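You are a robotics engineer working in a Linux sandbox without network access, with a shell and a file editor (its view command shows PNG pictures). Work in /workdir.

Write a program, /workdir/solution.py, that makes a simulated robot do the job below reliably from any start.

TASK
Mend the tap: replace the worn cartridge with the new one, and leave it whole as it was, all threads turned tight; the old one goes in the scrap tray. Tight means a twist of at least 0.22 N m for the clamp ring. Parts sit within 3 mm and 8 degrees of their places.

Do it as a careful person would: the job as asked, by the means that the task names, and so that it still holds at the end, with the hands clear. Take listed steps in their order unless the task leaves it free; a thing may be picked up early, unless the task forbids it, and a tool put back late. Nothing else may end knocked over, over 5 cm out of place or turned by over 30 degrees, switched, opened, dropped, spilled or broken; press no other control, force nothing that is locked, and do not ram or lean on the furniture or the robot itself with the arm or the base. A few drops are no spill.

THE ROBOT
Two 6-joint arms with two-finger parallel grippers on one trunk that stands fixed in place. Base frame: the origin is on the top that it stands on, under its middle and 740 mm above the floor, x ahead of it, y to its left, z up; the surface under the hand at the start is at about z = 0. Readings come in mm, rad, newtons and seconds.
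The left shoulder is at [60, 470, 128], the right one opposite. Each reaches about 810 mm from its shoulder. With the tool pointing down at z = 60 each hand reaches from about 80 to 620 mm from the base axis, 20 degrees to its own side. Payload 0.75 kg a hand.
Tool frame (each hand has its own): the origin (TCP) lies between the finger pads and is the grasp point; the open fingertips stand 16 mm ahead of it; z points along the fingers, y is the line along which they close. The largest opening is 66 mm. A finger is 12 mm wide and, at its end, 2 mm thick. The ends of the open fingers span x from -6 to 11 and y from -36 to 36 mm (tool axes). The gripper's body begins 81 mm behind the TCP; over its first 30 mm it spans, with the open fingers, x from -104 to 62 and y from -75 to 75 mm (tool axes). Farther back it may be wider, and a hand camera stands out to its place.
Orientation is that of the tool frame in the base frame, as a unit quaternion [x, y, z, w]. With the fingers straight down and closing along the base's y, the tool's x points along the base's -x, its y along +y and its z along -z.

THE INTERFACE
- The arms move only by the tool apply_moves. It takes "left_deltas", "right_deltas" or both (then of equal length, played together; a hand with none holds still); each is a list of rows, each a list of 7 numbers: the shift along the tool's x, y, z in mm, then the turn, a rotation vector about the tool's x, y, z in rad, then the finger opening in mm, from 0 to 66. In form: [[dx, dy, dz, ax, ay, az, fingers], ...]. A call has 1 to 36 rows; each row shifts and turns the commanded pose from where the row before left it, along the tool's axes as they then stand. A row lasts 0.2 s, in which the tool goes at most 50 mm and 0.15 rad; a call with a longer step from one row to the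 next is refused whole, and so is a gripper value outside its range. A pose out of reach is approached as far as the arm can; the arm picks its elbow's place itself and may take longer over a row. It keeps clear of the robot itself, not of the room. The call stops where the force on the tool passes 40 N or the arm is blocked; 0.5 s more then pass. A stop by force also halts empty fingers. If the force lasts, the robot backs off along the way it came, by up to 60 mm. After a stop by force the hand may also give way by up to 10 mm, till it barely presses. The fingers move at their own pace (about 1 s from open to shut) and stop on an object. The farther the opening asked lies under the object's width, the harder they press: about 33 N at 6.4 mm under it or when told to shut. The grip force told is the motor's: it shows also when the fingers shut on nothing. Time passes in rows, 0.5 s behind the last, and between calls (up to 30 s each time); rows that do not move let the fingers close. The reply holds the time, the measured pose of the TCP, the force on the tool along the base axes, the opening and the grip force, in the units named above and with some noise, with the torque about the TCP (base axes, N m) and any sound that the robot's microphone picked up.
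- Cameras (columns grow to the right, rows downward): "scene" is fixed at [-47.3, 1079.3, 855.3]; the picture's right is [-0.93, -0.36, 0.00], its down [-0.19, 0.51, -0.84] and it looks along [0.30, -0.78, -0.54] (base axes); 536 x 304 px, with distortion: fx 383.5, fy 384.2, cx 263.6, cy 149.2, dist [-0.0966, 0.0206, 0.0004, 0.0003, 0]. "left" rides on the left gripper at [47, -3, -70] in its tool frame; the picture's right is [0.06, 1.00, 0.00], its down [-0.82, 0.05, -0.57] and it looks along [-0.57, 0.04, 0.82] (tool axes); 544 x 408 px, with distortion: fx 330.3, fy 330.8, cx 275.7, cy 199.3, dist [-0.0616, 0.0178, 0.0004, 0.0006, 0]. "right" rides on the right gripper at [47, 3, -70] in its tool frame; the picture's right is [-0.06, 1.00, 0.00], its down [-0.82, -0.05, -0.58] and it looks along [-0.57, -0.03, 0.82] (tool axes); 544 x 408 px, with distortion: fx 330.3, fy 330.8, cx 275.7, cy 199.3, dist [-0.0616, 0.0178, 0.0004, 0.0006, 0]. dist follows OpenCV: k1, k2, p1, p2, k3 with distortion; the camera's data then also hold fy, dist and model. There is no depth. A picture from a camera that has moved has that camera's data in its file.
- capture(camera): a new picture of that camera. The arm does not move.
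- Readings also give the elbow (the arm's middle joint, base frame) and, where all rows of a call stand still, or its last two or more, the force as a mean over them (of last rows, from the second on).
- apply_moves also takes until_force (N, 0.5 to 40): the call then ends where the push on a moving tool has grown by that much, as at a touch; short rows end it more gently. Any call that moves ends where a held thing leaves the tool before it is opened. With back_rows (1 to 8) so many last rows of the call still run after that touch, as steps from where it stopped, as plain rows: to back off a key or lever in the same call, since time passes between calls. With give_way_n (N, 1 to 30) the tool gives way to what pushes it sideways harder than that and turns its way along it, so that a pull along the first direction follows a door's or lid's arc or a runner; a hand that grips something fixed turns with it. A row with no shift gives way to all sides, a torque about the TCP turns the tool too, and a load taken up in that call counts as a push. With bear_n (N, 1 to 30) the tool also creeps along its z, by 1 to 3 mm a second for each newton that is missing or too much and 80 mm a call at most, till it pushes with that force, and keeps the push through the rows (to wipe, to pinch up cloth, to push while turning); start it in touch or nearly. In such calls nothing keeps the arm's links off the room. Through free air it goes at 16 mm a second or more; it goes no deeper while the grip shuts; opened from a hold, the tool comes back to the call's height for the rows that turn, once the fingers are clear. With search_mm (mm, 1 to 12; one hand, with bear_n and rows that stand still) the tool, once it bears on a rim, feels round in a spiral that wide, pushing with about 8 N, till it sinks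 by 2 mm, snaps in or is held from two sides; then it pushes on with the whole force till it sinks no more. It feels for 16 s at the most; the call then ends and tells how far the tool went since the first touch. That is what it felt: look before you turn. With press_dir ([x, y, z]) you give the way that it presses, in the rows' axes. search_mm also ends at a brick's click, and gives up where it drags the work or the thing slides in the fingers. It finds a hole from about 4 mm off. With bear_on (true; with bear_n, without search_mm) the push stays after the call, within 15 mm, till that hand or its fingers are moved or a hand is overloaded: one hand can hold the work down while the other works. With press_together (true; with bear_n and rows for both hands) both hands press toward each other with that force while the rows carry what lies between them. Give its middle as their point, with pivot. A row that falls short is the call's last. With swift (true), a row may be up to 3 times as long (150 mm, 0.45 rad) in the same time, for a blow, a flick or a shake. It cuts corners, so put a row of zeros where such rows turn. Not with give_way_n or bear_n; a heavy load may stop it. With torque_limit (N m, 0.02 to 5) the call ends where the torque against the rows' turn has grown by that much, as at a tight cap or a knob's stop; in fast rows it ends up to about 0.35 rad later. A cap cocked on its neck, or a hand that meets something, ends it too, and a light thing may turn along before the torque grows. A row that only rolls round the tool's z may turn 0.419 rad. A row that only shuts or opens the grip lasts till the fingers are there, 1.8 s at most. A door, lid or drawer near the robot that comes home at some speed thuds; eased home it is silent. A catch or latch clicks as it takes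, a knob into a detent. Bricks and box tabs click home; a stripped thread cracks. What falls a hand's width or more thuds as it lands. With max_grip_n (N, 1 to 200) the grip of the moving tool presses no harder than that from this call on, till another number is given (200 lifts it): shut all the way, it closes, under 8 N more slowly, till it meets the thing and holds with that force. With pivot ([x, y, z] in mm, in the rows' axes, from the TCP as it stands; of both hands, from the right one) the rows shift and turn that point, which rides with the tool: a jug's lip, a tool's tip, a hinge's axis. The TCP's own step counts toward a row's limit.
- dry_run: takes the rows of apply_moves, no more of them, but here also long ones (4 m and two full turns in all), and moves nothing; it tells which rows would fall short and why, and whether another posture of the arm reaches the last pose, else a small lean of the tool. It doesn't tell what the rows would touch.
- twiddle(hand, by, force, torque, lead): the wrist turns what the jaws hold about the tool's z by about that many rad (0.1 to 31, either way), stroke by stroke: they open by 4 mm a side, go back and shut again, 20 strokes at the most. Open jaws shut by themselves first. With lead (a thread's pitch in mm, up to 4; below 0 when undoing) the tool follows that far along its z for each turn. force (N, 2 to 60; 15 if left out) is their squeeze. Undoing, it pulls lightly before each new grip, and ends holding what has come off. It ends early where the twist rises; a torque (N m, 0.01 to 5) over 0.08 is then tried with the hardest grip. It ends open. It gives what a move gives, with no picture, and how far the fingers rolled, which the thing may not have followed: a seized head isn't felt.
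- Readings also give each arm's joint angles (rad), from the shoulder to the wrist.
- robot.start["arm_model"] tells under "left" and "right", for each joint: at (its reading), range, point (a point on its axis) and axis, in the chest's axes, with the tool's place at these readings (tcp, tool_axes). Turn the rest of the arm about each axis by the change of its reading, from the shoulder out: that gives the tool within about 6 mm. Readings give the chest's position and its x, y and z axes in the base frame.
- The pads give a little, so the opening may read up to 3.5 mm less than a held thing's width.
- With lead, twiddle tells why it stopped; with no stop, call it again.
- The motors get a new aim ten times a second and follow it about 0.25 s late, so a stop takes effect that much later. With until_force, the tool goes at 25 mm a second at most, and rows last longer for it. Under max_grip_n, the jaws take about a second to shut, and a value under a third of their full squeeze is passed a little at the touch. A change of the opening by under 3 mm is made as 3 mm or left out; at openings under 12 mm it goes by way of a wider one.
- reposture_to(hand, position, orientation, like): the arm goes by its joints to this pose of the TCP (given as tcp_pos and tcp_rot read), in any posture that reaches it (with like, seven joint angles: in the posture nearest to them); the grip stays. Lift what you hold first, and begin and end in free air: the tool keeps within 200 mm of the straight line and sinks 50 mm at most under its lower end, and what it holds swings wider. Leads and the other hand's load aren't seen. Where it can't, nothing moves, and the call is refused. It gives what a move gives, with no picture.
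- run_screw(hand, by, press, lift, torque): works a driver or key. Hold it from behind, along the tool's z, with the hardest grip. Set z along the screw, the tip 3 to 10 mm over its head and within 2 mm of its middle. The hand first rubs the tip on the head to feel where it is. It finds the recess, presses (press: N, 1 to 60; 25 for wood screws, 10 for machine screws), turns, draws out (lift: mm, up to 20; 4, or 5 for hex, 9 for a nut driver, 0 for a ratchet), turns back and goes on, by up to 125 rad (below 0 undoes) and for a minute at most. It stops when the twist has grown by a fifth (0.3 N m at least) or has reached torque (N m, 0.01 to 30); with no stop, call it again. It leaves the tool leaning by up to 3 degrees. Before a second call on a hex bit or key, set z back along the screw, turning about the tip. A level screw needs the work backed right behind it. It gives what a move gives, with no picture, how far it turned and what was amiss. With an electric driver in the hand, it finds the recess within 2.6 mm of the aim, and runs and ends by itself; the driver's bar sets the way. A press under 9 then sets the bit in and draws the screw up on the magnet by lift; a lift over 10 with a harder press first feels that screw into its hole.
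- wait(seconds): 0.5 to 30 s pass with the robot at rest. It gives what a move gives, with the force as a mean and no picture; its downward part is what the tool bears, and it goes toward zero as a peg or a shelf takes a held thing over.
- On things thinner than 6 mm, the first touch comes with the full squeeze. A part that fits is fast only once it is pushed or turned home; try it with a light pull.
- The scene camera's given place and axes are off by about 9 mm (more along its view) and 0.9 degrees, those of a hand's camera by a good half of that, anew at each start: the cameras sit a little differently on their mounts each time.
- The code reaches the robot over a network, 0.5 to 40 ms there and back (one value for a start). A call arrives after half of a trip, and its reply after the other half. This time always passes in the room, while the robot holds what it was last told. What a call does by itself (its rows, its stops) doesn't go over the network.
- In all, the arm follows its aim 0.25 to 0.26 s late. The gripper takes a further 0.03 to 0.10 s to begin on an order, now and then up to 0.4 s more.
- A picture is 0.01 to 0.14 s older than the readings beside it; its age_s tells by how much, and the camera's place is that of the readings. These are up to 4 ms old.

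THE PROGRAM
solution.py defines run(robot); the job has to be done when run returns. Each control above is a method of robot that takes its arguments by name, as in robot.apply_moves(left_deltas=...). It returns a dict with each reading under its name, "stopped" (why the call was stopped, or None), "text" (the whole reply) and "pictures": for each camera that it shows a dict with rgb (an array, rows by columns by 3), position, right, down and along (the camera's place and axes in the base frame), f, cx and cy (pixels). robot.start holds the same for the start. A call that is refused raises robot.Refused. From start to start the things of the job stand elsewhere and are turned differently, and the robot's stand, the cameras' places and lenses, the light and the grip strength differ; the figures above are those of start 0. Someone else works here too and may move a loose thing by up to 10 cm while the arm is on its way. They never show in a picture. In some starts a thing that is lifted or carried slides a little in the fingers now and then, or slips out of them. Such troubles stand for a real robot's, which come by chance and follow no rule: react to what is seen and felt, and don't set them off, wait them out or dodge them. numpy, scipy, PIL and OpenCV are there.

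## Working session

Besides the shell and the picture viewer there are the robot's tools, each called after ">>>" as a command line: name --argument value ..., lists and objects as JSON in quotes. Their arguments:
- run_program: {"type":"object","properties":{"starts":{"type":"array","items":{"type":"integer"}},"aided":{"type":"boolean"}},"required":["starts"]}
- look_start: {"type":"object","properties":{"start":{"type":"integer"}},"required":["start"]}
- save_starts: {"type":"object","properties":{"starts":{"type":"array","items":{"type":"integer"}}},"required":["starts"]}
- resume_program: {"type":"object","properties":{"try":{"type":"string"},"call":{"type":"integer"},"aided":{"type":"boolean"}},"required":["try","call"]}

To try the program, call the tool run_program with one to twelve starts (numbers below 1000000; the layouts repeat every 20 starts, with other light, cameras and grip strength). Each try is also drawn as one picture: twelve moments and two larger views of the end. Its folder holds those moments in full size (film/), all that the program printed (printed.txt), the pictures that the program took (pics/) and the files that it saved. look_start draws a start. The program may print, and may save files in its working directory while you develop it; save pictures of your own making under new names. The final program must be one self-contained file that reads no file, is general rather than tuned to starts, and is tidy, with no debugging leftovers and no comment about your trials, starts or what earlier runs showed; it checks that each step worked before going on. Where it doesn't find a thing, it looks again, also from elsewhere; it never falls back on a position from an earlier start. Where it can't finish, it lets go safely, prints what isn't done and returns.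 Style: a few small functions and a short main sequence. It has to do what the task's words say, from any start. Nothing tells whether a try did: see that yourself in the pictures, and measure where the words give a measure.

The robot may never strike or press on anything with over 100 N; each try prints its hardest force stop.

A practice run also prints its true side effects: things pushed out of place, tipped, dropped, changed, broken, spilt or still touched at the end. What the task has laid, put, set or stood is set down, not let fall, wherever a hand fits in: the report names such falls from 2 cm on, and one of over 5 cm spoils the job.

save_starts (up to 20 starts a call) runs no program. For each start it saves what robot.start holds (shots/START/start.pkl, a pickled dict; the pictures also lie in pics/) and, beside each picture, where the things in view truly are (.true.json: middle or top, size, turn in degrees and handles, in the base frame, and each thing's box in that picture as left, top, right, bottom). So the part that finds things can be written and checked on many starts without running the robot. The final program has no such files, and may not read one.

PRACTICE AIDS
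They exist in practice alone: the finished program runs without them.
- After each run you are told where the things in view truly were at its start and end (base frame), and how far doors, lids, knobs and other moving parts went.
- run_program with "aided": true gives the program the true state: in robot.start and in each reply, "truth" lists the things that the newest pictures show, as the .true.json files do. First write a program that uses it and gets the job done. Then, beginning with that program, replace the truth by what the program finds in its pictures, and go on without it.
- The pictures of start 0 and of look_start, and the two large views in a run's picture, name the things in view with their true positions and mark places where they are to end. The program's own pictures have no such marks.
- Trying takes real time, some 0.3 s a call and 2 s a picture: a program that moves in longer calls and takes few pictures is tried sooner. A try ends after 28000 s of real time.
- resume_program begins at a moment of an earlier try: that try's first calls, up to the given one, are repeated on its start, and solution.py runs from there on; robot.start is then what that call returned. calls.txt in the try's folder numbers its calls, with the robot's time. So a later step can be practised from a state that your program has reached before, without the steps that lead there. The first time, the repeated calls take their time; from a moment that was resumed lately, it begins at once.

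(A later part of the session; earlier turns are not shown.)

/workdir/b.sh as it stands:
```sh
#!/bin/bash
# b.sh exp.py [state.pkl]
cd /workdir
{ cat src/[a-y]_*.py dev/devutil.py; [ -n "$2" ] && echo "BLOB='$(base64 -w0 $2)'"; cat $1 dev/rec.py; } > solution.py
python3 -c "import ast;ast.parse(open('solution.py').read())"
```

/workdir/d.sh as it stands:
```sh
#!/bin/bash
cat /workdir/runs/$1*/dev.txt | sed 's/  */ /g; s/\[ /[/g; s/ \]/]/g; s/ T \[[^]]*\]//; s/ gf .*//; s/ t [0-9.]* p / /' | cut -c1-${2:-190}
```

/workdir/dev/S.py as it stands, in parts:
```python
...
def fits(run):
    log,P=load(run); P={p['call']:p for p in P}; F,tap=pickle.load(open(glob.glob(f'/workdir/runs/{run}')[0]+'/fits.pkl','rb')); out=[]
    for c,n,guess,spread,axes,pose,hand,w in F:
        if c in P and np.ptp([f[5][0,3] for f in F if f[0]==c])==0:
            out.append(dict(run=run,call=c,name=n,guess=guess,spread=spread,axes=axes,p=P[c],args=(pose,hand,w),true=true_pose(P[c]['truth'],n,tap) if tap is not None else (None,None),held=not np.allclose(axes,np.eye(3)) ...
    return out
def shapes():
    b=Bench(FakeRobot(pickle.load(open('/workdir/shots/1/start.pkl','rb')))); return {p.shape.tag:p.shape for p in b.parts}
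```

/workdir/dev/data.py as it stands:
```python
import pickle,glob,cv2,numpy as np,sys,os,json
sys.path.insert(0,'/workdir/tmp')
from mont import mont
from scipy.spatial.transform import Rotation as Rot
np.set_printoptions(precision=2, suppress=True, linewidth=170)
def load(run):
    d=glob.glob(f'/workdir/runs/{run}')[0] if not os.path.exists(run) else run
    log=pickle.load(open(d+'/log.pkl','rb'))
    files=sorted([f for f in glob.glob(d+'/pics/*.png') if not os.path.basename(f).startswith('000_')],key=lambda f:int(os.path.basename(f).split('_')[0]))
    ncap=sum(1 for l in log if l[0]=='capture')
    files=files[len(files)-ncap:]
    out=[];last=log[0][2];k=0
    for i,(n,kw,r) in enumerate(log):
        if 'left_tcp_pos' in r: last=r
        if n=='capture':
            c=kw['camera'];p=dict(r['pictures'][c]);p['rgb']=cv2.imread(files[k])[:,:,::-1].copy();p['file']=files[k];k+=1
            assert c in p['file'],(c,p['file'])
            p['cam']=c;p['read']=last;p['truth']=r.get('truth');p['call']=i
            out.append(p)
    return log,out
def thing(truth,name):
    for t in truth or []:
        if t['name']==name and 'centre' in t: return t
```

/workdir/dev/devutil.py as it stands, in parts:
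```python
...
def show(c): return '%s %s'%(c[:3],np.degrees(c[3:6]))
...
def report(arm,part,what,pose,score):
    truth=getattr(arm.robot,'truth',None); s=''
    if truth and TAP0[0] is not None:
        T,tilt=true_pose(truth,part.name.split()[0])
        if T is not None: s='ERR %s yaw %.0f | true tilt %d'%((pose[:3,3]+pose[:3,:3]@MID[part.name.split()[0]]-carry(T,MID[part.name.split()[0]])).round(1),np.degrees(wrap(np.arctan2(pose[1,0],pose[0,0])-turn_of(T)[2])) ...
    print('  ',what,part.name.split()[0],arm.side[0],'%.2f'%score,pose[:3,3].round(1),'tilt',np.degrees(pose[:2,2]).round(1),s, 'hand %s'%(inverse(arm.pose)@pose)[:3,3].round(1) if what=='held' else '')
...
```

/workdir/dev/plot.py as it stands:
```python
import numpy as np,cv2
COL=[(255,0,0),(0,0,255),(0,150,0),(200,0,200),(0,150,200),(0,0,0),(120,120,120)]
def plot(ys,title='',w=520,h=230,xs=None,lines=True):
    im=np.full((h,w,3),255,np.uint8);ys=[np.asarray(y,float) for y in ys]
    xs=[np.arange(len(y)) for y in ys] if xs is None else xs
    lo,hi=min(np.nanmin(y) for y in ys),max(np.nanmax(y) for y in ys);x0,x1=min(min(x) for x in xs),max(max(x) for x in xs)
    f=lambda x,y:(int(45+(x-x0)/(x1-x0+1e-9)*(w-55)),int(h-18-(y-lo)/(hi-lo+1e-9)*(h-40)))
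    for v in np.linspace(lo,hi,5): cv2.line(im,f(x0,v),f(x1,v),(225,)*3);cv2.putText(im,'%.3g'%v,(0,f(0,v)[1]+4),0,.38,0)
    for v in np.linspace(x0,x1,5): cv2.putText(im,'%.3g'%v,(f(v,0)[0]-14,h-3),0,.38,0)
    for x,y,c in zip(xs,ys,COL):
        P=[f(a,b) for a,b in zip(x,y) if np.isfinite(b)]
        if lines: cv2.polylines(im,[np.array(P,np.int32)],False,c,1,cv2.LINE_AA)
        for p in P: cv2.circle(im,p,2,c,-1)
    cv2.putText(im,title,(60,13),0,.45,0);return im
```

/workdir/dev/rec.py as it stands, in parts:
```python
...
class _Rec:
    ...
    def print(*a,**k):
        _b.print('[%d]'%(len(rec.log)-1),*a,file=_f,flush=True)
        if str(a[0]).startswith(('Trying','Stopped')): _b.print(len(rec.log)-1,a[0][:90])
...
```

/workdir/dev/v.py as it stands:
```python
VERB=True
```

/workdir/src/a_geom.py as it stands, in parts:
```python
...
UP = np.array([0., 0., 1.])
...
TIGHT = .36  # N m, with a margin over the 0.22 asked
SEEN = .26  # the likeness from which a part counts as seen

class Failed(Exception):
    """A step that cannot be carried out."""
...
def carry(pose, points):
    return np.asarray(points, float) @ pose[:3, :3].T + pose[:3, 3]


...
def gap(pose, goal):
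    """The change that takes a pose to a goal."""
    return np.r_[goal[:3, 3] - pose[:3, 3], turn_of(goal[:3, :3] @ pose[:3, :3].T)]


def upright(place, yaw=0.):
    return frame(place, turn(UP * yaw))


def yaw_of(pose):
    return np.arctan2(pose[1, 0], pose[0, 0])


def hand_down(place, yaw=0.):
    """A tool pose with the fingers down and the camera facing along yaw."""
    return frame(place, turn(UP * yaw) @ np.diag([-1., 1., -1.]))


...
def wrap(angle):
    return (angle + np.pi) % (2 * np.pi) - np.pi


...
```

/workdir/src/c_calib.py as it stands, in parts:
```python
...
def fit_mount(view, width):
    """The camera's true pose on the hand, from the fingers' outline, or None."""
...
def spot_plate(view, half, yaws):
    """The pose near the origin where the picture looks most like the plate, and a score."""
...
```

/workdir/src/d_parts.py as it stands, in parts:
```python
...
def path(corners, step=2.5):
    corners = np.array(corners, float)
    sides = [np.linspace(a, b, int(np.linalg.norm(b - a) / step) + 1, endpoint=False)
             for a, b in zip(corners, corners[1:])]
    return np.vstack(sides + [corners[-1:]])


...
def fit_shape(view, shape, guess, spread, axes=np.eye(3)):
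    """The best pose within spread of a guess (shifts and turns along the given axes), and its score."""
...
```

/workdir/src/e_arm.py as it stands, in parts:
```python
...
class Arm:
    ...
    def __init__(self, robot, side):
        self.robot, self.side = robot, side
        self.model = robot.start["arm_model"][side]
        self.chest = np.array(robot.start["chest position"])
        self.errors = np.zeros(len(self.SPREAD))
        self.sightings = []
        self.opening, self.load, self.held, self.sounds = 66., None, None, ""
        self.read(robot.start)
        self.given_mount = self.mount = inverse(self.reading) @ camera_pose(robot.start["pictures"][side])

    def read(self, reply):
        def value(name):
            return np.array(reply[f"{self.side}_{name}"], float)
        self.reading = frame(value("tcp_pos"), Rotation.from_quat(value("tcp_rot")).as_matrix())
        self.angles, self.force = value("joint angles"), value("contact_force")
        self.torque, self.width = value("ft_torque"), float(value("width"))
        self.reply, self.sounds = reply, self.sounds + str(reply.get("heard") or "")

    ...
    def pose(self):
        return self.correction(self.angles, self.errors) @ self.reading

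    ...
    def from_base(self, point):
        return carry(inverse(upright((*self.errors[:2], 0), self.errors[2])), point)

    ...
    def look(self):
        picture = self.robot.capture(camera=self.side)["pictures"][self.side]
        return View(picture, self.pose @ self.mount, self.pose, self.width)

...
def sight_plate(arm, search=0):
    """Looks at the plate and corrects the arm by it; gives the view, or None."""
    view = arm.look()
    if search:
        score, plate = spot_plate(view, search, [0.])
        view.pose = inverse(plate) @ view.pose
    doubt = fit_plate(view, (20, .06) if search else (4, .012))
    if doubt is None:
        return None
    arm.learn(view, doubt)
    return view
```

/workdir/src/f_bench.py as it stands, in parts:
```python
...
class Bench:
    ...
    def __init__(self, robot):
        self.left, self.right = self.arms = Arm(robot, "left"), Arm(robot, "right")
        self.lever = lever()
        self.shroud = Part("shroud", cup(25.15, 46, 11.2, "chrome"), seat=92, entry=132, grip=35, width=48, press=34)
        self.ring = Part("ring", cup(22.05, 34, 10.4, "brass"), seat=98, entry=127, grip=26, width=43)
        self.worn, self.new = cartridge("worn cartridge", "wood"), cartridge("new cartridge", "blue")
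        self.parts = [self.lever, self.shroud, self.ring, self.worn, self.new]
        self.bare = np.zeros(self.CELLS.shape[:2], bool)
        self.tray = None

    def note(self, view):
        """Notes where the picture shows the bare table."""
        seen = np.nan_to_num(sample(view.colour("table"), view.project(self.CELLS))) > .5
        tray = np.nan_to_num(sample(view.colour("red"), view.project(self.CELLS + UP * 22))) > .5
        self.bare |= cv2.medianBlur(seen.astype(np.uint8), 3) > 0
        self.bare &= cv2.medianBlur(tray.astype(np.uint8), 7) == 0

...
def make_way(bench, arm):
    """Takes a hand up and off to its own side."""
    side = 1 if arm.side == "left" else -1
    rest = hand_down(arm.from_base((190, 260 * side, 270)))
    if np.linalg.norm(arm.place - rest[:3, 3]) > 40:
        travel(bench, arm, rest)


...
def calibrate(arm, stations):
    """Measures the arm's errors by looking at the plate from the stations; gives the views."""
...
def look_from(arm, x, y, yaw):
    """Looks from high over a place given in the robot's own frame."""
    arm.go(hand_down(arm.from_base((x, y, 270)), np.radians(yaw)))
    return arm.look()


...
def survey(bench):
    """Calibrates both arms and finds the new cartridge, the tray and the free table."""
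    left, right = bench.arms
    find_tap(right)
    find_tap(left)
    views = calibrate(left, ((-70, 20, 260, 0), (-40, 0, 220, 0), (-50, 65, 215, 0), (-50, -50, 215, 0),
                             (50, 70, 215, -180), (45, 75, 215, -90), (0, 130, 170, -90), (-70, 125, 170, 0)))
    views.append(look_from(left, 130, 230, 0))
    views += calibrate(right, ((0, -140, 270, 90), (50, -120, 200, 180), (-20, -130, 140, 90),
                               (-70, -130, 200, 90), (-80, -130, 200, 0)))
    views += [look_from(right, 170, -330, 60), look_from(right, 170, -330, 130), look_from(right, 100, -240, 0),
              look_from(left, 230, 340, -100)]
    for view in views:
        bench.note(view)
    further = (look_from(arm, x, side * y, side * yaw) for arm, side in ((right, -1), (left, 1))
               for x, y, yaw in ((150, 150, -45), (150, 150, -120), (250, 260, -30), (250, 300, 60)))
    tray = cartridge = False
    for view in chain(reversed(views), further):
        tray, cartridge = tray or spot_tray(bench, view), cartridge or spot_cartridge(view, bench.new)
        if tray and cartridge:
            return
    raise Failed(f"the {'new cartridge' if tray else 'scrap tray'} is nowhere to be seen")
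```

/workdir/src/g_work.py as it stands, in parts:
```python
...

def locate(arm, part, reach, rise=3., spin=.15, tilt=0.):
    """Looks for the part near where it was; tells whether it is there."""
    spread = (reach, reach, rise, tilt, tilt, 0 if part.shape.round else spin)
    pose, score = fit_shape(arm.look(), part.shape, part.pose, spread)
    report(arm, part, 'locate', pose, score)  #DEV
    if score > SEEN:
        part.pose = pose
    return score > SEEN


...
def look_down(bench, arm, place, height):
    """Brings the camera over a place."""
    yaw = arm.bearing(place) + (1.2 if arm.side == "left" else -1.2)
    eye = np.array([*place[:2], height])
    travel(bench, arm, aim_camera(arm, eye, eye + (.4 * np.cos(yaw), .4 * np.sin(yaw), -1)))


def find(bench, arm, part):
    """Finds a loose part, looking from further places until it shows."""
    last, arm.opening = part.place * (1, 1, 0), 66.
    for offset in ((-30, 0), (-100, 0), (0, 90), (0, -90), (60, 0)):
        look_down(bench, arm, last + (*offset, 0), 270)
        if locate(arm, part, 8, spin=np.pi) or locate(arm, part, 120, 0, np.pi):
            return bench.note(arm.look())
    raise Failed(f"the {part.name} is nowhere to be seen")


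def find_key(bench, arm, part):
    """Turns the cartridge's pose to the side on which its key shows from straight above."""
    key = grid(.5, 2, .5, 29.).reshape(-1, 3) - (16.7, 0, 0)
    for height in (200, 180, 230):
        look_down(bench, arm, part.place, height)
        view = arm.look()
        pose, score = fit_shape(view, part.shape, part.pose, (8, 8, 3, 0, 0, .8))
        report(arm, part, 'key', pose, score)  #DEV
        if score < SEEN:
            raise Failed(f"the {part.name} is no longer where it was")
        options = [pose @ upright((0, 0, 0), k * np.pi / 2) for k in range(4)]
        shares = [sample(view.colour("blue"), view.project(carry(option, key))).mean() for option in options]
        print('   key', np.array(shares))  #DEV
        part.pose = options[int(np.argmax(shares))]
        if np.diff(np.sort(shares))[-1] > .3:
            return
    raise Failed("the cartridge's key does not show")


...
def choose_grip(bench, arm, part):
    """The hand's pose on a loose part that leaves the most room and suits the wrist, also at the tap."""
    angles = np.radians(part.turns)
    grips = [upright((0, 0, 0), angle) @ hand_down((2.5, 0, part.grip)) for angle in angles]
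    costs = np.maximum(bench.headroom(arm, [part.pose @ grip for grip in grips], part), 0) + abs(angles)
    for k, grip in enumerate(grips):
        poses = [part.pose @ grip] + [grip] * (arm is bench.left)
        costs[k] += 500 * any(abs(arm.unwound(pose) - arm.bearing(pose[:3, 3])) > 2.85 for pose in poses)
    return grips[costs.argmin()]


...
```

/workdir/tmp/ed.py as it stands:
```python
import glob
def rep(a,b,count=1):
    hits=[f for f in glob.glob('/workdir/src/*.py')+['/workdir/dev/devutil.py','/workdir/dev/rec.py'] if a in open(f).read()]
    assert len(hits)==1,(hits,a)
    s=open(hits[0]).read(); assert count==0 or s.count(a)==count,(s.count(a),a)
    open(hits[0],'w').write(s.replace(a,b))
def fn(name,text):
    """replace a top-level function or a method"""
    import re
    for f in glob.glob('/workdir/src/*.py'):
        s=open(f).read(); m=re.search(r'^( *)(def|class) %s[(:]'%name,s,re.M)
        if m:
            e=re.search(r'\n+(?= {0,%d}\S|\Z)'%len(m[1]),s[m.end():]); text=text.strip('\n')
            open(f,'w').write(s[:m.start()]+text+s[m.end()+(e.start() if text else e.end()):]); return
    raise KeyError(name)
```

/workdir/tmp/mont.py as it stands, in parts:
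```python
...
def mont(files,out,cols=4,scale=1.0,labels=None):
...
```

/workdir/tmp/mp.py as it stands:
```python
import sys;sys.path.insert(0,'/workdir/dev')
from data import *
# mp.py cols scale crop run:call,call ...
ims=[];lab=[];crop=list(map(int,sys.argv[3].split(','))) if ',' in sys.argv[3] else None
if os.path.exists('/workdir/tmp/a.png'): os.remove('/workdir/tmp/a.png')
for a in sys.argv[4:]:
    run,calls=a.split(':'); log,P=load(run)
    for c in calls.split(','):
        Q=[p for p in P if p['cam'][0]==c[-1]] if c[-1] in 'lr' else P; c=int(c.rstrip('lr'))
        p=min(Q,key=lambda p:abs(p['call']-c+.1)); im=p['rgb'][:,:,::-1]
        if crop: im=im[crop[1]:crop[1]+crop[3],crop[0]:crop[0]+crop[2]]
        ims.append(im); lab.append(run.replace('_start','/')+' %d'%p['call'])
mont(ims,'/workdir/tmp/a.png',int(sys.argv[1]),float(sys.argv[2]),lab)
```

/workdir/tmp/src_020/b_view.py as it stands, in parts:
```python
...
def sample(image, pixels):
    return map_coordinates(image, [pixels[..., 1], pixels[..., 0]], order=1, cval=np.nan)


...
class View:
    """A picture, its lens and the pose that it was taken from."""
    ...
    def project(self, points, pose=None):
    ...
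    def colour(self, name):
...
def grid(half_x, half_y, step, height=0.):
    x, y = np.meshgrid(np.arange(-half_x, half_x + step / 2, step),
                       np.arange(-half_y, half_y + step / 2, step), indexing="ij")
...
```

```bash
cd /workdir && ./d.sh 021_start4 150 | awk -F'[][]' '$2>=296 && $2<=365' ; echo; ./d.sh 021_start4 150 | tail -22; ./d.sh 021_start12 150 | tail -22
```

```text
[298] held ring l 0.58 [-3.8 -1.5 181.4] tilt [0.1 1.] ERR [-0.8 -0.2 0.4] yaw 0 | true tilt 1 hand [2.7 -0.1 25.1]
[300] settle 2 [0.78 -0.13 0.24] [0.1 -0.14 -0.18]
[301] wobble l [3.15 -0.92 146.34] tilt [0.41 0.15] yaw -0.5 F [2.3 -3.2 2.8] w 43.2
[302] held ring l 0.52 [0.2 -0.8 121.3] tilt [0.2 -0.1] ERR [-0.7 0.2 0.2] yaw 0 | true tilt 1 hand [2.9 -0.1 25.1]
[303] wobble l [3. -1.04 136.92] tilt [0.31 0.03] yaw -0.1 F [0.7 -2.5 2.5] w 43.2
[304] held ring l 0.51 [0. -0.9 111.9] tilt [0.2 -0.1] ERR [-0.9 0.1 0.9] yaw 0 | true tilt 1 hand [2.9 0. 25.]
[305] wobble l [2.67 -0.09 128.13] tilt [0.31 0.25] yaw -0.1 F [1.3 -1.5 13.8] w 43.2
[306] held ring l 0.50 [-0.1 -0.2 102.9] tilt [0.2 0.4] ERR [-0.1 -0.1 0.9] yaw 0 | true tilt 0 hand [2.7 -0.2 25.2]
[307] wobble l [2.65 -0.09 127.9] tilt [0.31 0.02] yaw -0.1 F [-1. 2.7 10.6] w 43.2
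[308] held ring l 0.50 [-0.2 0.1 102.9] tilt [0.3 -0.1] ERR [-0.2 0. 0.9] yaw 0 | true tilt 0 hand [2.9 -0. 25.]
[309] wobble l [2.86 -0.01 126.83] tilt [0.08 0.13] yaw -0.3 F [-3.6 6.8 11.9] w 43.2
[310] held ring l 0.50 [-0.2 0. 102.6] tilt [0.3 0.] ERR [-0.1 0. 0.6] yaw 0 | true tilt 0 hand [3. -0. 24.2]
[311] wobble l [3.17 0.08 125.42] tilt [0.19 -0.1] yaw -0.3 F [-0.6 0.9 12.3] w 42.8
[312] held ring l 0.51 [-0.3 0.3 102.6] tilt [0.2 -0.3] ERR [-0.2 0.3 0.6] yaw 0 | true tilt 0 hand [3.5 0.2 22.8]
[314] held ring l 0.13 [-16.7 1. 120.5] tilt [15.8 -3.2] ERR [-12. -0. 17.8] yaw 0 | true tilt 0 hand [15.8 0.2 29.3]
[314] held ring l 0.34 [-4.1 -0.9 107.1] tilt [2.8 -2.] ERR [-3.3 -1.5 5.1] yaw 0 | true tilt 0 hand [2.9 -2.1 42.2]
[315] !! stopped in row 4 (left hand): the held thing left the tool; the commanded pose is now the measured one 
[317] settle 3 [0.38 -0.01 -1.87] [0.15 0.37 -0.08]
[318] wobble l [1.62 1.59 175.5] tilt [-0.73 -1.85] yaw -0.1 F [-2.8 4.5 14.] w 0.0
[319] Trying again: the ring is not properly in the fingers.
[323] BRING ring to_tap
[326] locate ring l 0.51 [-0.6 -0.6 103.] tilt [0.2 0.5] ERR [-0.5 -0.5 1.] yaw 0 | true tilt 0 
[331] stroke l [-1.18 0.31 125.3] tilt [-0.07 -0.22] yaw 153.4 F [-0.4 3.5 1.5] w 42.2
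[335] stroke l [-2.98 0.8 125.29] tilt [0.46 0.01] yaw 153.6 F [0.9 -4.2 2.3] w 42.0
[340] stroke l [0.38 -0.79 125.94] tilt [-0.14 0.02] yaw 153.4 F [3.9 -9.4 4.5] w 42.2
[344] stroke l [-1.66 0.28 126.73] tilt [0.28 0.29] yaw 153.9 F [0.1 1.5 -0.7] w 43.0
[348] stroke l [-2.08 0.77 127.32] tilt [0.31 0.39] yaw 153.5 F [-0.2 -1.3 -0.1] w 43.2
[353] settle 2 [0. 0.4 -0.52] [-0.09 -0.02 -0.18]
[354] locate ring l 0.43 [0.8 -0.6 102.] tilt [-0.2 1.6] ERR [0.8 -0.1 -0.] yaw 0 | true tilt 0 
[356] held ring l 0.48 [0.2 -1. 102.7] tilt [-0.1 1.2] ERR [0.1 -0.6 0.7] yaw 0 | true tilt 0 hand [2.7 -0.6 21.1]
[357] pull l [2.39 0.09 123.91] tilt [0.2 -0.1] yaw 0.1 F [-1. 1.6 -5.4] w 43.2
[358] pull l [2.53 0.42 128.39] tilt [0.54 0.14] yaw 0.1 F [-1.3 3.2 -6.] w 43.2
[359] pull l [1.78 1.61 131.76] tilt [1.23 0.37] yaw 0.1 F [-0.5 2.5 -5.8] w 43.2
[360] lift l [1.68 0.54 191.76] tilt [1.9 0.65] yaw -0.0 F [1.3 -2.1 -7.4] w 43.2
[361] held ring l 0.55 [-2. 1. 171.] tilt [1.7 -1.2] ERR [-0.5 -0.4 0.] yaw 0 | true tilt 2 hand [3.4 -0.3 20.8]
[363] held ring l 0.56 [-1.9 0.6 177.9] tilt [0.3 -0.8] ERR [-0.8 0.3 -0.1] yaw 0 | true tilt 1 hand [3.3 -0. 20.8]
[365] settle 2 [-0.72 -0.11 -0.21] [0. -0.13 0.03]

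[469] ground table 1 60
[472] settle 3 [-0.15 1.28 -4.51] [0.56 0.16 -0.04]
[473] lower l [-76.24 -86.56 17.11] tilt [-4.5 -0.76] yaw -59.9 F [-2.4 8.4 22.6] w 40.0
[474] lower l [-76.24 -86.56 17.11] tilt [-4.5 -0.76] yaw -59.8 F [-3. 10.1 26.9] w 40.0
[476] held ring l 0.55 [-79.5 -81.4 12.4] tilt [-0.7 0.5] ERR [0.3 -0.2 -0.6] yaw 0 | true tilt 0 hand [6.5 -0.1 4.2]
[480] held ring l 0.54 [99.8 461.1 75.7] tilt [-3. 2.6] ERR [-0.1 0.9 1.7] yaw 0 | true tilt 3 hand [6.7 0.2 4.1]
[480] ground table 0 70
[482] held ring l 0.55 [79.8 479.9 29.6] tilt [-0.9 -0.5] ERR [0.5 0.8 1.6] yaw 0 | true tilt 0 hand [6.5 0.4 4.2]
[482] ground table 0 58
[484] !! stopped in row 7 (left hand): the force on the tool passed its limit at 41 N (the readings are from after the 
[485] settle 3 [-3.88 -2.37 -6.44] [-1.08 0.93 0.04]
[486] lower l [81.84 471.86 18.8] tilt [-3.33 -0.65] yaw -59.8 F [-6.3 -2.5 31.1] w 39.8
[488] held ring l 0.56 [78.6 477.2 14.3] tilt [-0.7 -0.8] ERR [0.4 1. 1.3] yaw 0 | true tilt 1 hand [6.5 -0.1 4.2]
[492] held ring l 0.52 [-145.7 80.9 63.1] tilt [1.6 -1.9] ERR [-0.2 -0.7 0.1] yaw 0 | true tilt 2 hand [6.7 0.2 4.1]
[492] ground table 0 0
[494] held ring l 0.55 [-124.5 59.4 29.3] tilt [-0.2 0.3] ERR [0.4 0.5 -0.7] yaw 0 | true tilt 1 hand [6.5 0.4 4.2]
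[494] ground table 0 73
[497] !! stopped in row 8 (left hand): the force on the tool passed its limit at 40 N (the readings are from after the 
[497] settle 3 [0.14 1.69 -4.9] [0.44 0.24 0.07]
[498] lower l [-119.72 60.05 17.62] tilt [-4.52 -2.04] yaw -29.9 F [-1.2 4. 9.] w 39.8
[500] held ring l 0.55 [-125.2 63.3 12.9] tilt [-0.2 0.4] ERR [-0.2 -0.6 -0.1] yaw 0 | true tilt 1 hand [6.6 0.4 4.2]
[500] Stopped, as the ring finds no place on the table. Not done: ring to_tap, shroud to_tap, lever to_tap, worn cartridge to_tray
[17] learn [293.81 100.69 -0.12] [0.38 0. 0.15 0.05 -0.47 1.74 3.07] left [1.17 0.29 -1.32] [0.15 0.23 0.13]
[19] plate 242 242 3 [0.84 0.79 0.36] [-0.1 0.27 -0.46] 0.07 0.15
[19] learn [293.73 100.17 -0.16] [0.2 0. 0.16 0.02 -0.42 1.74 2.8] left [0.32 0.17 0.26] [-0.05 0.25 -0.36]
[21] plate 225 226 2 [0.99 -0.48 1.74] [-0.1 0.04 0.01] 0.22 0.13
[21] learn [293.68 99.84 -0.21] [0.2 0. 0.26 -0.18 -0.38 1.83 2.81] left [0.56 -0.4 1.37] [-0.07 0.01 -0.]
[23] plate 169 169 1 [-2.3 1.4 -0.29] [-0.46 -0.34 -0.09] 0.34 0.15
[28] plate 21 28 0 [-9.46 3.25 6.] [-0.9 0.09 -3.3] 0.00 0.20
[30] plate 56 57 0 [-0.75 -5.27 -1.76] [-0.81 1.17 -2.37] 0.00 0.14
[32] plate 154 162 2 [-7.84 -61.59 0.36] [7.59 -1.37 -4.91] 0.89 0.20
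[35] plate 120 124 1 [-14.46 -79.23 15.73] [7.48 -2.45 -4.86] 0.72 0.23
[37] plate 85 85 1 [-14.25 16.53 6.94] [-4.56 -1.76 -3.22] -0.03 0.12
[39] plate 23 25 0 [17.02 -97.42 33.78] [6.27 2.4 -7.15] -0.15 0.29
[42] plate 69 70 1 [19.54 9.32 -17.6] [-2.51 5.34 -0.45] -0.04 0.17
[44] plate 151 159 2 [-11.18 -70.47 4.06] [8.12 -2.2 -4.95] 0.87 0.17
[47] plate 91 95 1 [-9.4 -87.94 17.75] [8. -2.28 -4.78] 0.65 0.21
[49] plate 85 85 1 [-4.23 13.56 8.25] [-3.85 0.24 -2.61] -0.01 0.12
[51] plate 52 52 0 [14.01 -95.58 48.32] [6.22 -0.94 -3.07] -0.18 0.13
[54] plate 79 79 1 [23.86 15.39 -19.05] [-3.52 5.82 -0.47] -0.08 0.17
[56] plate 98 117 1 [-53.81 -79.52 29.76] [7.64 -12.39 -3.92] 0.59 0.34
[59] plate 38 63 0 [-61.54 44.74 18.65] [-7.06 2.17 -20.98] 0.03 0.45
[61] plate 65 66 0 [2.05 -1.27 -0.27] [-0.35 0.7 -1.59] -0.00 0.11
[61] Stopped, as the right hand's camera cannot make out the tap's plate. Not done: lever to_table, shroud to_table, ring to_table, worn cartridge to_
```

```bash
cd /workdir && ./d.sh 021_start12 150 | head -3; python3 tmp/mp.py 3 0.75 - 021_start12:2,28,30,32,35,37; for r in 4 11 13; do echo == $r; ./d.sh 021_start$r 130 | awk -F'[][]' '$2<=300' | grep -E "BRING|ground|tray|!!|key|blue|Trying" ; done
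```

```text
[2] find_tap right 0.4642148 [276. 75. 0.] [-0.93 3.21 4.28] [0.73 -0.18 -0.15]
[4] find_tap left 0.58678985 [291. 84. 0.] [0.78 -2.7 -0.25] [-0.03 0.14 -0.02]
[6] plate 266 270 4 [0.14 -15.64 -0.18] [1.96 0.5 2.59] -0.02 0.22
== 4
[46] blue [186.14 -120.62 0.] 75.5202407836914 33.303672790527344 0.3080256191213638
[46] tray [-20.68 -182.41 0.] new [190.01 -129.97 -0.]
[46] BRING lever to_table
[62] ground table 0 0
[64] ground table 0 0
[72] BRING shroud to_table
[83] !! pop
[88] ground table 0 93
[90] ground table 0 52
[98] BRING ring to_table
[142] ground table 0 108
[144] ground table 0 71
[153] BRING worn cartridge to_tray
[170] ground table 0 92
[172] ground table 0 85
[181] BRING worn cartridge to_tray
[199] ground red 0 114
[201] ground red 0 96
[211] tray True [-19.03 -182.18 0.] [-21. -180. 0.5] yaw 122 tilt 0
[211] BRING new cartridge to_tap
[217] key new r 0.47 [186. -125.5 0.4] tilt [-0. 0.] ERR [-0.6 -4.8 0.7] yaw 91 | true tilt 0 
[217] key [0.11 0.15 0.61 1.]
[232] ground table 0 214
[234] ground table 0 85
[244] BRING new cartridge to_tap
[250] key new l 0.51 [-72. -79.4 0.7] tilt [0. 0.] ERR [-0.3 -0.7 0.9] yaw -0 | true tilt 0 
[250] key [1. 0.01 0.14 0.35]
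[281] BRING ring to_tap
== 11
[51] blue [5.05 -167.42 0.] 45.886131286621094 35.129005432128906 0.34937577811261233
[51] tray [-160.37 -236.65 0.] new [8.56 -165.9 0.]
[51] BRING lever to_table
[67] ground table 0 0
[69] ground table 0 0
[78] BRING shroud to_table
[90] !! pop
[94] ground table 0 145
[96] ground table 0 74
[104] BRING ring to_table
[153] ground table 0 228
[155] ground table 0 81
[163] BRING worn cartridge to_tray
[180] ground table 1 124
[182] ground table 0 85
[191] BRING worn cartridge to_tray
[208] ground red 6 228
[212] ground red 7 90
[223] tray True [-160.37 -235.39 0.] [-161. -234. 0.5] yaw 102 tilt 0
[223] BRING new cartridge to_tap
[228] key new r 0.48 [7.4 -165.8 0.6] tilt [-0. -0.] ERR [0.4 -1.3 0.9] yaw 0 | true tilt 0 
[228] key [1. 0.03 0.19 0.1]
[240] ground table 0 190
[242] ground table 0 67
[250] BRING new cartridge to_tap
[256] key new l 0.48 [-88.2 -70.6 1.4] tilt [0. -0.] ERR [0.1 -2.2 1.7] yaw -2 | true tilt 0 
[256] key [1. 0. 0.15 0.07]
[293] BRING ring to_tap
== 13
[50] blue [-22.71 122.9 0.] 56.52257537841797 33.10087966918945 0.36176104726983926
[50] tray [-108.26 -198.28 0.] new [-20.9 117.72 0.]
[50] BRING lever to_table
[68] ground table 0 0
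[70] ground table 0 0
[78] BRING shroud to_table
[90] !! pop
[93] ground table 0 33
[95] ground table 0 77
[104] BRING ring to_table
[150] ground table 0 74
[152] ground table 0 73
[160] BRING worn cartridge to_tray
[177] ground table 0 111
[179] ground table 0 76
[188] BRING worn cartridge to_tray
[205] ground red 0 163
[209] ground red 0 93
[220] tray True [-106.14 -198.29 0.] [-107. -197. 0.5] yaw 39 tilt 0
[220] BRING new cartridge to_tap
[226] key new l 0.49 [-25.6 118.4 -0.3] tilt [0. 0.] ERR [-0.4 -0.1 -0.1] yaw -0 | true tilt 0 
[226] key [1. 0.64 0.17 0.]
[262] BRING ring to_tap
```

View /workdir/tmp/a.png

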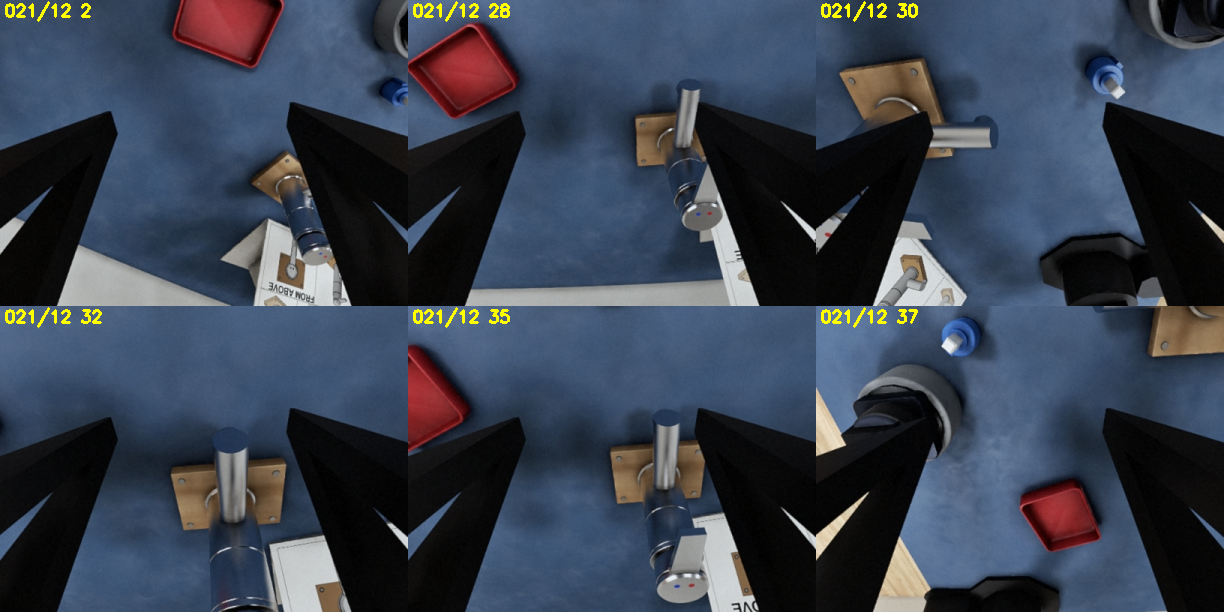

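```bash
cd /workdir && cat > tmp/e3.py <<'EOF'
from ed import *
rep('''grip=35, width=48, press=34)''','''grip=35, width=48,
                           proud=2, press=34)''')
rep('grip=26, width=43)','grip=26, width=43, proud=4)')
fn('find_tap','''
def find_mount(arm):
    """Finds where the camera truly sits on the hand."""
    for x, y, yaw in LOOKOUTS:
        view = look_from(arm, x, arm.sign * y, arm.sign * yaw)
        view.pose = arm.mount
        mount = fit_mount(view, arm.width)
        if mount is not None:
            print('mount', arm.side, show(gap(arm.mount, mount)))  #DEV
            arm.mount = mount
            return
    raise Failed(f"the {arm.side} hand's camera cannot make out its fingers")


def find_tap(arm):
    """Finds roughly where the tap stands, and makes sure of it from right above."""
    yaws = np.radians(np.arange(-80, 90, 10))
    for station in LOOKOUTS:
        score, plate = spot_plate(look_from(arm, *station), 450, yaws)
        print('find_tap', arm.side, score, plate[:3, 3], np.degrees(yaw_of(plate)))  #DEV
        if score > .2:
            score, plate = spot_plate(look_from(arm, plate[0, 3] - 50, plate[1, 3] + 10, 0), 450, yaws)
            print('find_tap', arm.side, score, plate[:3, 3], np.degrees(yaw_of(plate)))  #DEV
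        if score > .45:
            arm.errors[:3] = *plate[:2, 3], yaw_of(plate)
            return
    raise Failed("the tap is nowhere to be seen")
''')
rep('''    find_tap(right)
    find_tap(left)
''','''    find_mount(right)
    find_mount(left)
    find_tap(left)
''')
rep('''    views += calibrate(right, ''','''    right.errors[:3] = left.errors[:3]
    views += calibrate(right, ''')
rep('''    further = (look_from(arm, x, side * y, side * yaw) for arm, side in ((right, -1), (left, 1))
               for x, y, yaw in ((150, 150, -45), (150, 150, -120), (250, 260, -30), (250, 300, 60)))
''','''    further = (look_from(arm, x, arm.sign * y, arm.sign * yaw) for x, y, yaw in LOOKOUTS for arm in bench.arms)
''')
rep('SEEN = .26','LOOKOUTS = ((190, 200, -45), (150, 170, -15), (240, 200, -80), (150, 170, -120), (150, 260, 10))\nSEEN = .26')
rep('self.given_mount = self.mount','self.mount')
rep('''        self.robot, self.side = robot, side
''','''        self.robot, self.side, self.sign = robot, side, 1 if side == "left" else -1
''')
rep('''    side = 1 if arm.side == "left" else -1
    rest = hand_down(arm.from_base((190, 260 * side, 270)))''','''    rest = hand_down(arm.from_base((190, 260 * arm.sign, 270)))''')
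rep('''(1.2 if arm.side == "left" else -1.2)''','1.2 * arm.sign')
EOF
(cd tmp && python3 e3.py); cat > tmp/t14.py <<'EOF'
import sys,time;sys.path.insert(0,'/workdir/dev')
exec(open('/workdir/dev/S.py').read())
SH=shapes()
for run in sys.argv[1:]:
  for f in fits(run):
    if f['name']=='new' and np.allclose(f['spread'],(8,8,3,0,0,.8)):
        v=View(f['p'],*f['args']); pose,s=fit_shape(v,SH['new'],f['guess'],f['spread'])
        key = grid(.5, 2, .5, 29.).reshape(-1, 3) - (16.7, 0, 0)
        def blue(a): return sample(v.colour("blue"), v.project(carry(pose @ upright((0,0,0),a), key))).mean()
        A=np.arange(4)*np.pi/2
        print(run,f['call'],np.degrees(wrap(yaw_of(f['true'][0])-yaw_of(pose))).round(),np.array([blue(a) for a in A]),np.array([blue(a)-blue(a-.5)/2-blue(a+.5)/2 for a in A]),np.array([fit_shape(v,SH['new'],pose@upright((0,0,0),a),(1,1,1,0,0,.1))[1] for a in A]))
EOF
python3 tmp/t14.py 020_start3 020_start4 020_start13 021_start4 021_start11 021_start13
```

```text
020_start3 203 -178.0 [0.   0.01 0.99 0.  ] [-0.   -0.04  0.93  0.  ] [0.47 0.45 0.47 0.47]
020_start3 234 0.0 [1.   0.   0.   0.37] [ 0.93 -0.   -0.    0.36] [0.42 0.39 0.4  0.39]
020_start4 204 -93.0 [0.05 0.08 0.49 1.  ] [ 0.04 -0.15  0.06  0.96] [0.45 0.47 0.46 0.49]
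020_start4 231 -91.0 [0.02 0.13 0.32 1.  ] [-0.05 -0.07 -0.01  0.83] [0.45 0.46 0.44 0.48]
020_start13 204 -179.0 [0.01 0.01 1.   0.53] [-0.   -0.04  0.61  0.22] [0.47 0.47 0.5  0.47]
021_start4 217 -91.0 [0.11 0.15 0.61 1.  ] [ 0.07 -0.17  0.09  0.96] [0.48 0.46 0.47 0.49]
021_start4 250 0.0 [1.   0.01 0.14 0.35] [ 0.83 -0.06 -0.06  0.03] [0.51 0.46 0.48 0.46]
021_start11 228 -0.0 [1.   0.03 0.19 0.1 ] [ 1.   -0.    0.07  0.07] [0.49 0.44 0.45 0.45]
021_start11 256 2.0 [1.   0.   0.15 0.07] [ 0.9  -0.    0.02 -0.04] [0.48 0.46 0.46 0.45]
021_start13 226 0.0 [1.   0.64 0.17 0.  ] [ 0.61  0.32  0.11 -0.03] [0.49 0.45 0.46 0.46]
```

```bash
cd /workdir && cat > tmp/t14.py <<'EOF'
import sys,time;sys.path.insert(0,'/workdir/dev')
exec(open('/workdir/dev/S.py').read())
SH=shapes(); ims=[]
for run in sys.argv[1:]:
  for f in fits(run):
    if f['name']=='new' and np.allclose(f['spread'],(8,8,3,0,0,.8)):
        v=View(f['p'],*f['args']); pose,s=fit_shape(v,SH['new'],f['guess'],f['spread'])
        ray = grid(4, 1.5, .25, 29.).reshape(-1, 3) - (18, 0, 0)
        def blue(a): return 8*sample(v.colour("blue"), v.project(carry(pose @ upright((0,0,0),a), ray))).mean()
        A=np.arange(4)*np.pi/2
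        print(run,f['call'],np.degrees(wrap(yaw_of(f['true'][0])-yaw_of(pose))).round(),np.array([blue(a)-blue(a-.45)/2-blue(a+.45)/2 for a in A]),(v.pose-pose)[:3,3])
        u=v.project(carry(pose,UP*30)).astype(int); ims.append(np.pad(f['p']['rgb'],((50,50),(50,50),(0,0)))[u[1]:u[1]+100,u[0]:u[0]+100,::-1])
mont(ims,'/workdir/tmp/a.png',5,2.2,['']*len(ims))
EOF
python3 tmp/t14.py 020_start3 020_start4 020_start13 021_start4 021_start11 021_start13
```

```text
020_start3 203 -178.0 [ 0.02 -0.08  1.79 -0.05] [  0.23   2.42 205.69]
020_start3 234 0.0 [ 2.73 -0.    0.04  0.62] [ -0.11   0.39 204.55]
020_start4 204 -93.0 [ 0.14 -0.26  0.01  2.61] [-10.2  -16.18 203.58]
020_start4 231 -91.0 [-0.07 -0.08 -0.04  2.3 ] [  1.27  -2.5  203.62]
020_start13 204 -179.0 [ 0.05 -0.16  2.45  0.34] [ -2.18   2.7  202.08]
021_start4 217 -91.0 [ 0.09 -0.18  0.07  2.59] [-13.7  -16.72 216.3 ]
021_start4 250 0.0 [ 2.23 -0.14 -0.1   0.04] [ -0.04  -3.26 203.65]
021_start11 228 -0.0 [2.71 0.03 0.04 0.21] [  2.39   4.8  203.44]
021_start11 256 2.0 [ 2.46 -0.07  0.07 -0.05] [ -2.02  -4.2  198.68]
021_start13 226 0.0 [ 2.13  0.44  0.19 -0.13] [ -2.55   2.68 202.83]
```

```bash
cd /workdir && cat > tmp/e4.py <<'EOF'
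from ed import *
fn('find_key','''
def bulge(view, pose):
    """By how many mm the blue body sticks out where a cartridge at this pose has its key."""
    ray, blue = grid(4, 1.5, .25, 29.) - (18, 0, 0), view.colour("blue")
    radii = [8 * sample(blue, view.project(carry(pose @ upright(0, angle), ray))).mean() for angle in (-.45, 0, .45)]
    return radii @ np.array([-.5, 1, -.5])


def find_key(bench, arm, part):
    """Turns the cartridge's pose to the side on which its key shows from straight above."""
    for height in (200, 180, 230):
        look_down(bench, arm, part.place, height)
        view = arm.look()
        if not locate(view, part, 10, spin=.8):
            raise Failed(f"the {part.name} is no longer where it was")
        options = [part.pose @ upright(0, k * np.pi / 2) for k in range(4)]
        bulges = [bulge(view, option) for option in options]
        print('   key', np.array(bulges))  #DEV
        part.pose = options[np.argmax(bulges)]
        if np.diff(np.sort(bulges))[-1] > .9:
            return
    raise Failed("the cartridge's key does not show")
''')
fn('locate','''
def locate(view, part, reach, rise=3., spin=.15, tilt=0.):
    """Looks for the part near where it was; tells whether it is there."""
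    spread = (reach, reach, rise, tilt, tilt, 0 if part.shape.round else spin)
    pose, score = fit_shape(view, part.shape, part.pose, spread)
    report(view.arm, part, 'locate', pose, score)  #DEV
    if score > SEEN:
        part.pose = pose
    return score > SEEN
''')
rep('''        return View(picture, self.pose @ self.mount, self.pose, self.width)''','''        View.arm = self  #DEV
        return View(picture, self.pose @ self.mount, self.pose, self.width)''')
rep('''        if locate(arm, part, 8, spin=np.pi) or locate(arm, part, 120, 0, np.pi):
            return bench.note(arm.look())''','''        view = arm.look()
        bench.note(view)
        if locate(view, part, 10, 0, .8) or locate(view, part, 120, 0, np.pi):
            return''')
rep('locate(arm, part,','locate(arm.look(), part,',0)
rep('upright((0, 0, 0), angle)','upright(0, angle)')
EOF
(cd tmp && python3 e4.py); ./b.sh dev/v.py
```

```text
(no output)
```

>>> run_program --starts '[4,11,12,13]' --aided true

```text
start 4: the program ran to its end; ended at 675 s after 442 calls; force stops 0; side effects: none; picture: runs/022_start4/film.png
truly, at the start (base frame, mm): new cartridge middle [386.0, -22.0, 33.0], turned -117.0 degrees; tap lever middle [170.0, 100.0, 157.0], turned -90.0 degrees; chrome shroud middle [200.0, 100.0, 115.0], turned -90.0 degrees; scrap tray top [179.0, -80.0, 4.0], turned 32.0 degrees; leaflet middle [408.0, 370.0, 133.0], turned -99.0 degrees
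truly, at the end (base frame, mm): tap lever middle [170.0, 100.0, 157.0], turned -89.0 degrees; chrome shroud middle [200.0, 100.0, 115.0], turned -91.0 degrees; worn cartridge middle [178.0, -80.0, 37.0], turned -120.0 degrees; scrap tray top [179.0, -80.0, 4.0], turned 32.0 degrees; leaflet middle [408.0, 370.0, 133.0], turned -99.0 degrees; scrap tray middle [179.0, -80.0, 13.0], turned 32.0 degrees
286 Trying again: the ring is no longer where it was.

start 11: the program ran to its end; ended at 787 s after 466 calls; force stops 0; side effects: none; picture: runs/022_start11/film.png
truly, at the start (base frame, mm): new cartridge middle [207.0, -163.0, 33.0], turned 180.0 degrees; tap lever middle [170.0, 0.0, 157.0], turned -90.0 degrees; chrome shroud middle [200.0, 0.0, 115.0], turned -90.0 degrees; scrap tray top [39.0, -234.0, 4.0], turned 12.0 degrees; leaflet middle [391.0, 172.0, 133.0], turned -86.0 degrees; scrap tray middle [39.0, -234.0, 13.0], turned 12.0 degrees
truly, at the end (base frame, mm): tap lever middle [170.0, -1.0, 157.0], turned -89.0 degrees; chrome shroud middle [200.0, 0.0, 115.0], turned -90.0 degrees; worn cartridge middle [40.0, -235.0, 37.0], turned -93.0 degrees; scrap tray top [39.0, -234.0, 4.0], turned 12.0 degrees; leaflet middle [391.0, 172.0, 133.0], turned -86.0 degrees; scrap tray middle [39.0, -234.0, 13.0], turned 12.0 degrees

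start 12: the program ran to its end; ended at 662 s after 426 calls; force stops 0; side effects: none; picture: runs/022_start12/film.png
truly, at the start (base frame, mm): new cartridge middle [72.0, 73.0, 33.0], turned -47.0 degrees; tap lever middle [270.0, 100.0, 157.0], turned -90.0 degrees; chrome shroud middle [300.0, 100.0, 115.0], turned -90.0 degrees; scrap tray top [166.0, -187.0, 4.0], turned -70.0 degrees; leaflet middle [466.0, 373.0, 133.0], turned -82.0 degrees; scrap tray middle [166.0, -187.0, 13.0], turned -70.0 degrees
truly, at the end (base frame, mm): tap lever middle [270.0, 100.0, 158.0], turned -90.0 degrees; chrome shroud middle [300.0, 100.0, 115.0], turned -91.0 degrees; worn cartridge middle [163.0, -188.0, 37.0], turned -93.0 degrees; scrap tray top [166.0, -187.0, 4.0], turned -70.0 degrees; scrap tray middle [166.0, -187.0, 13.0], turned -70.0 degrees; leaflet middle [466.0, 373.0, 133.0], turned -82.0 degrees

start 13: the program ran to its end; ended at 689 s after 428 calls; force stops 0; side effects: none; picture: runs/022_start13/film.png
truly, at the start (base frame, mm): new cartridge middle [275.0, 117.0, 33.0], turned 7.0 degrees; tap lever middle [270.0, 0.0, 157.0], turned -90.0 degrees; chrome shroud middle [300.0, 0.0, 115.0], turned -90.0 degrees; scrap tray top [193.0, -197.0, 4.0], turned -51.0 degrees; scrap tray middle [193.0, -197.0, 13.0], turned -51.0 degrees; leaflet middle [547.0, 146.0, 133.0], turned -97.0 degrees
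truly, at the end (base frame, mm): tap lever middle [270.0, -1.0, 157.0], turned -89.0 degrees; chrome shroud middle [300.0, 0.0, 115.0], turned -90.0 degrees; worn cartridge middle [189.0, -197.0, 37.0], turned -89.0 degrees; scrap tray top [193.0, -197.0, 4.0], turned -51.0 degrees; scrap tray middle [193.0, -197.0, 13.0], turned -51.0 degrees; leaflet middle [547.0, 146.0, 133.0], turned -97.0 degrees
```

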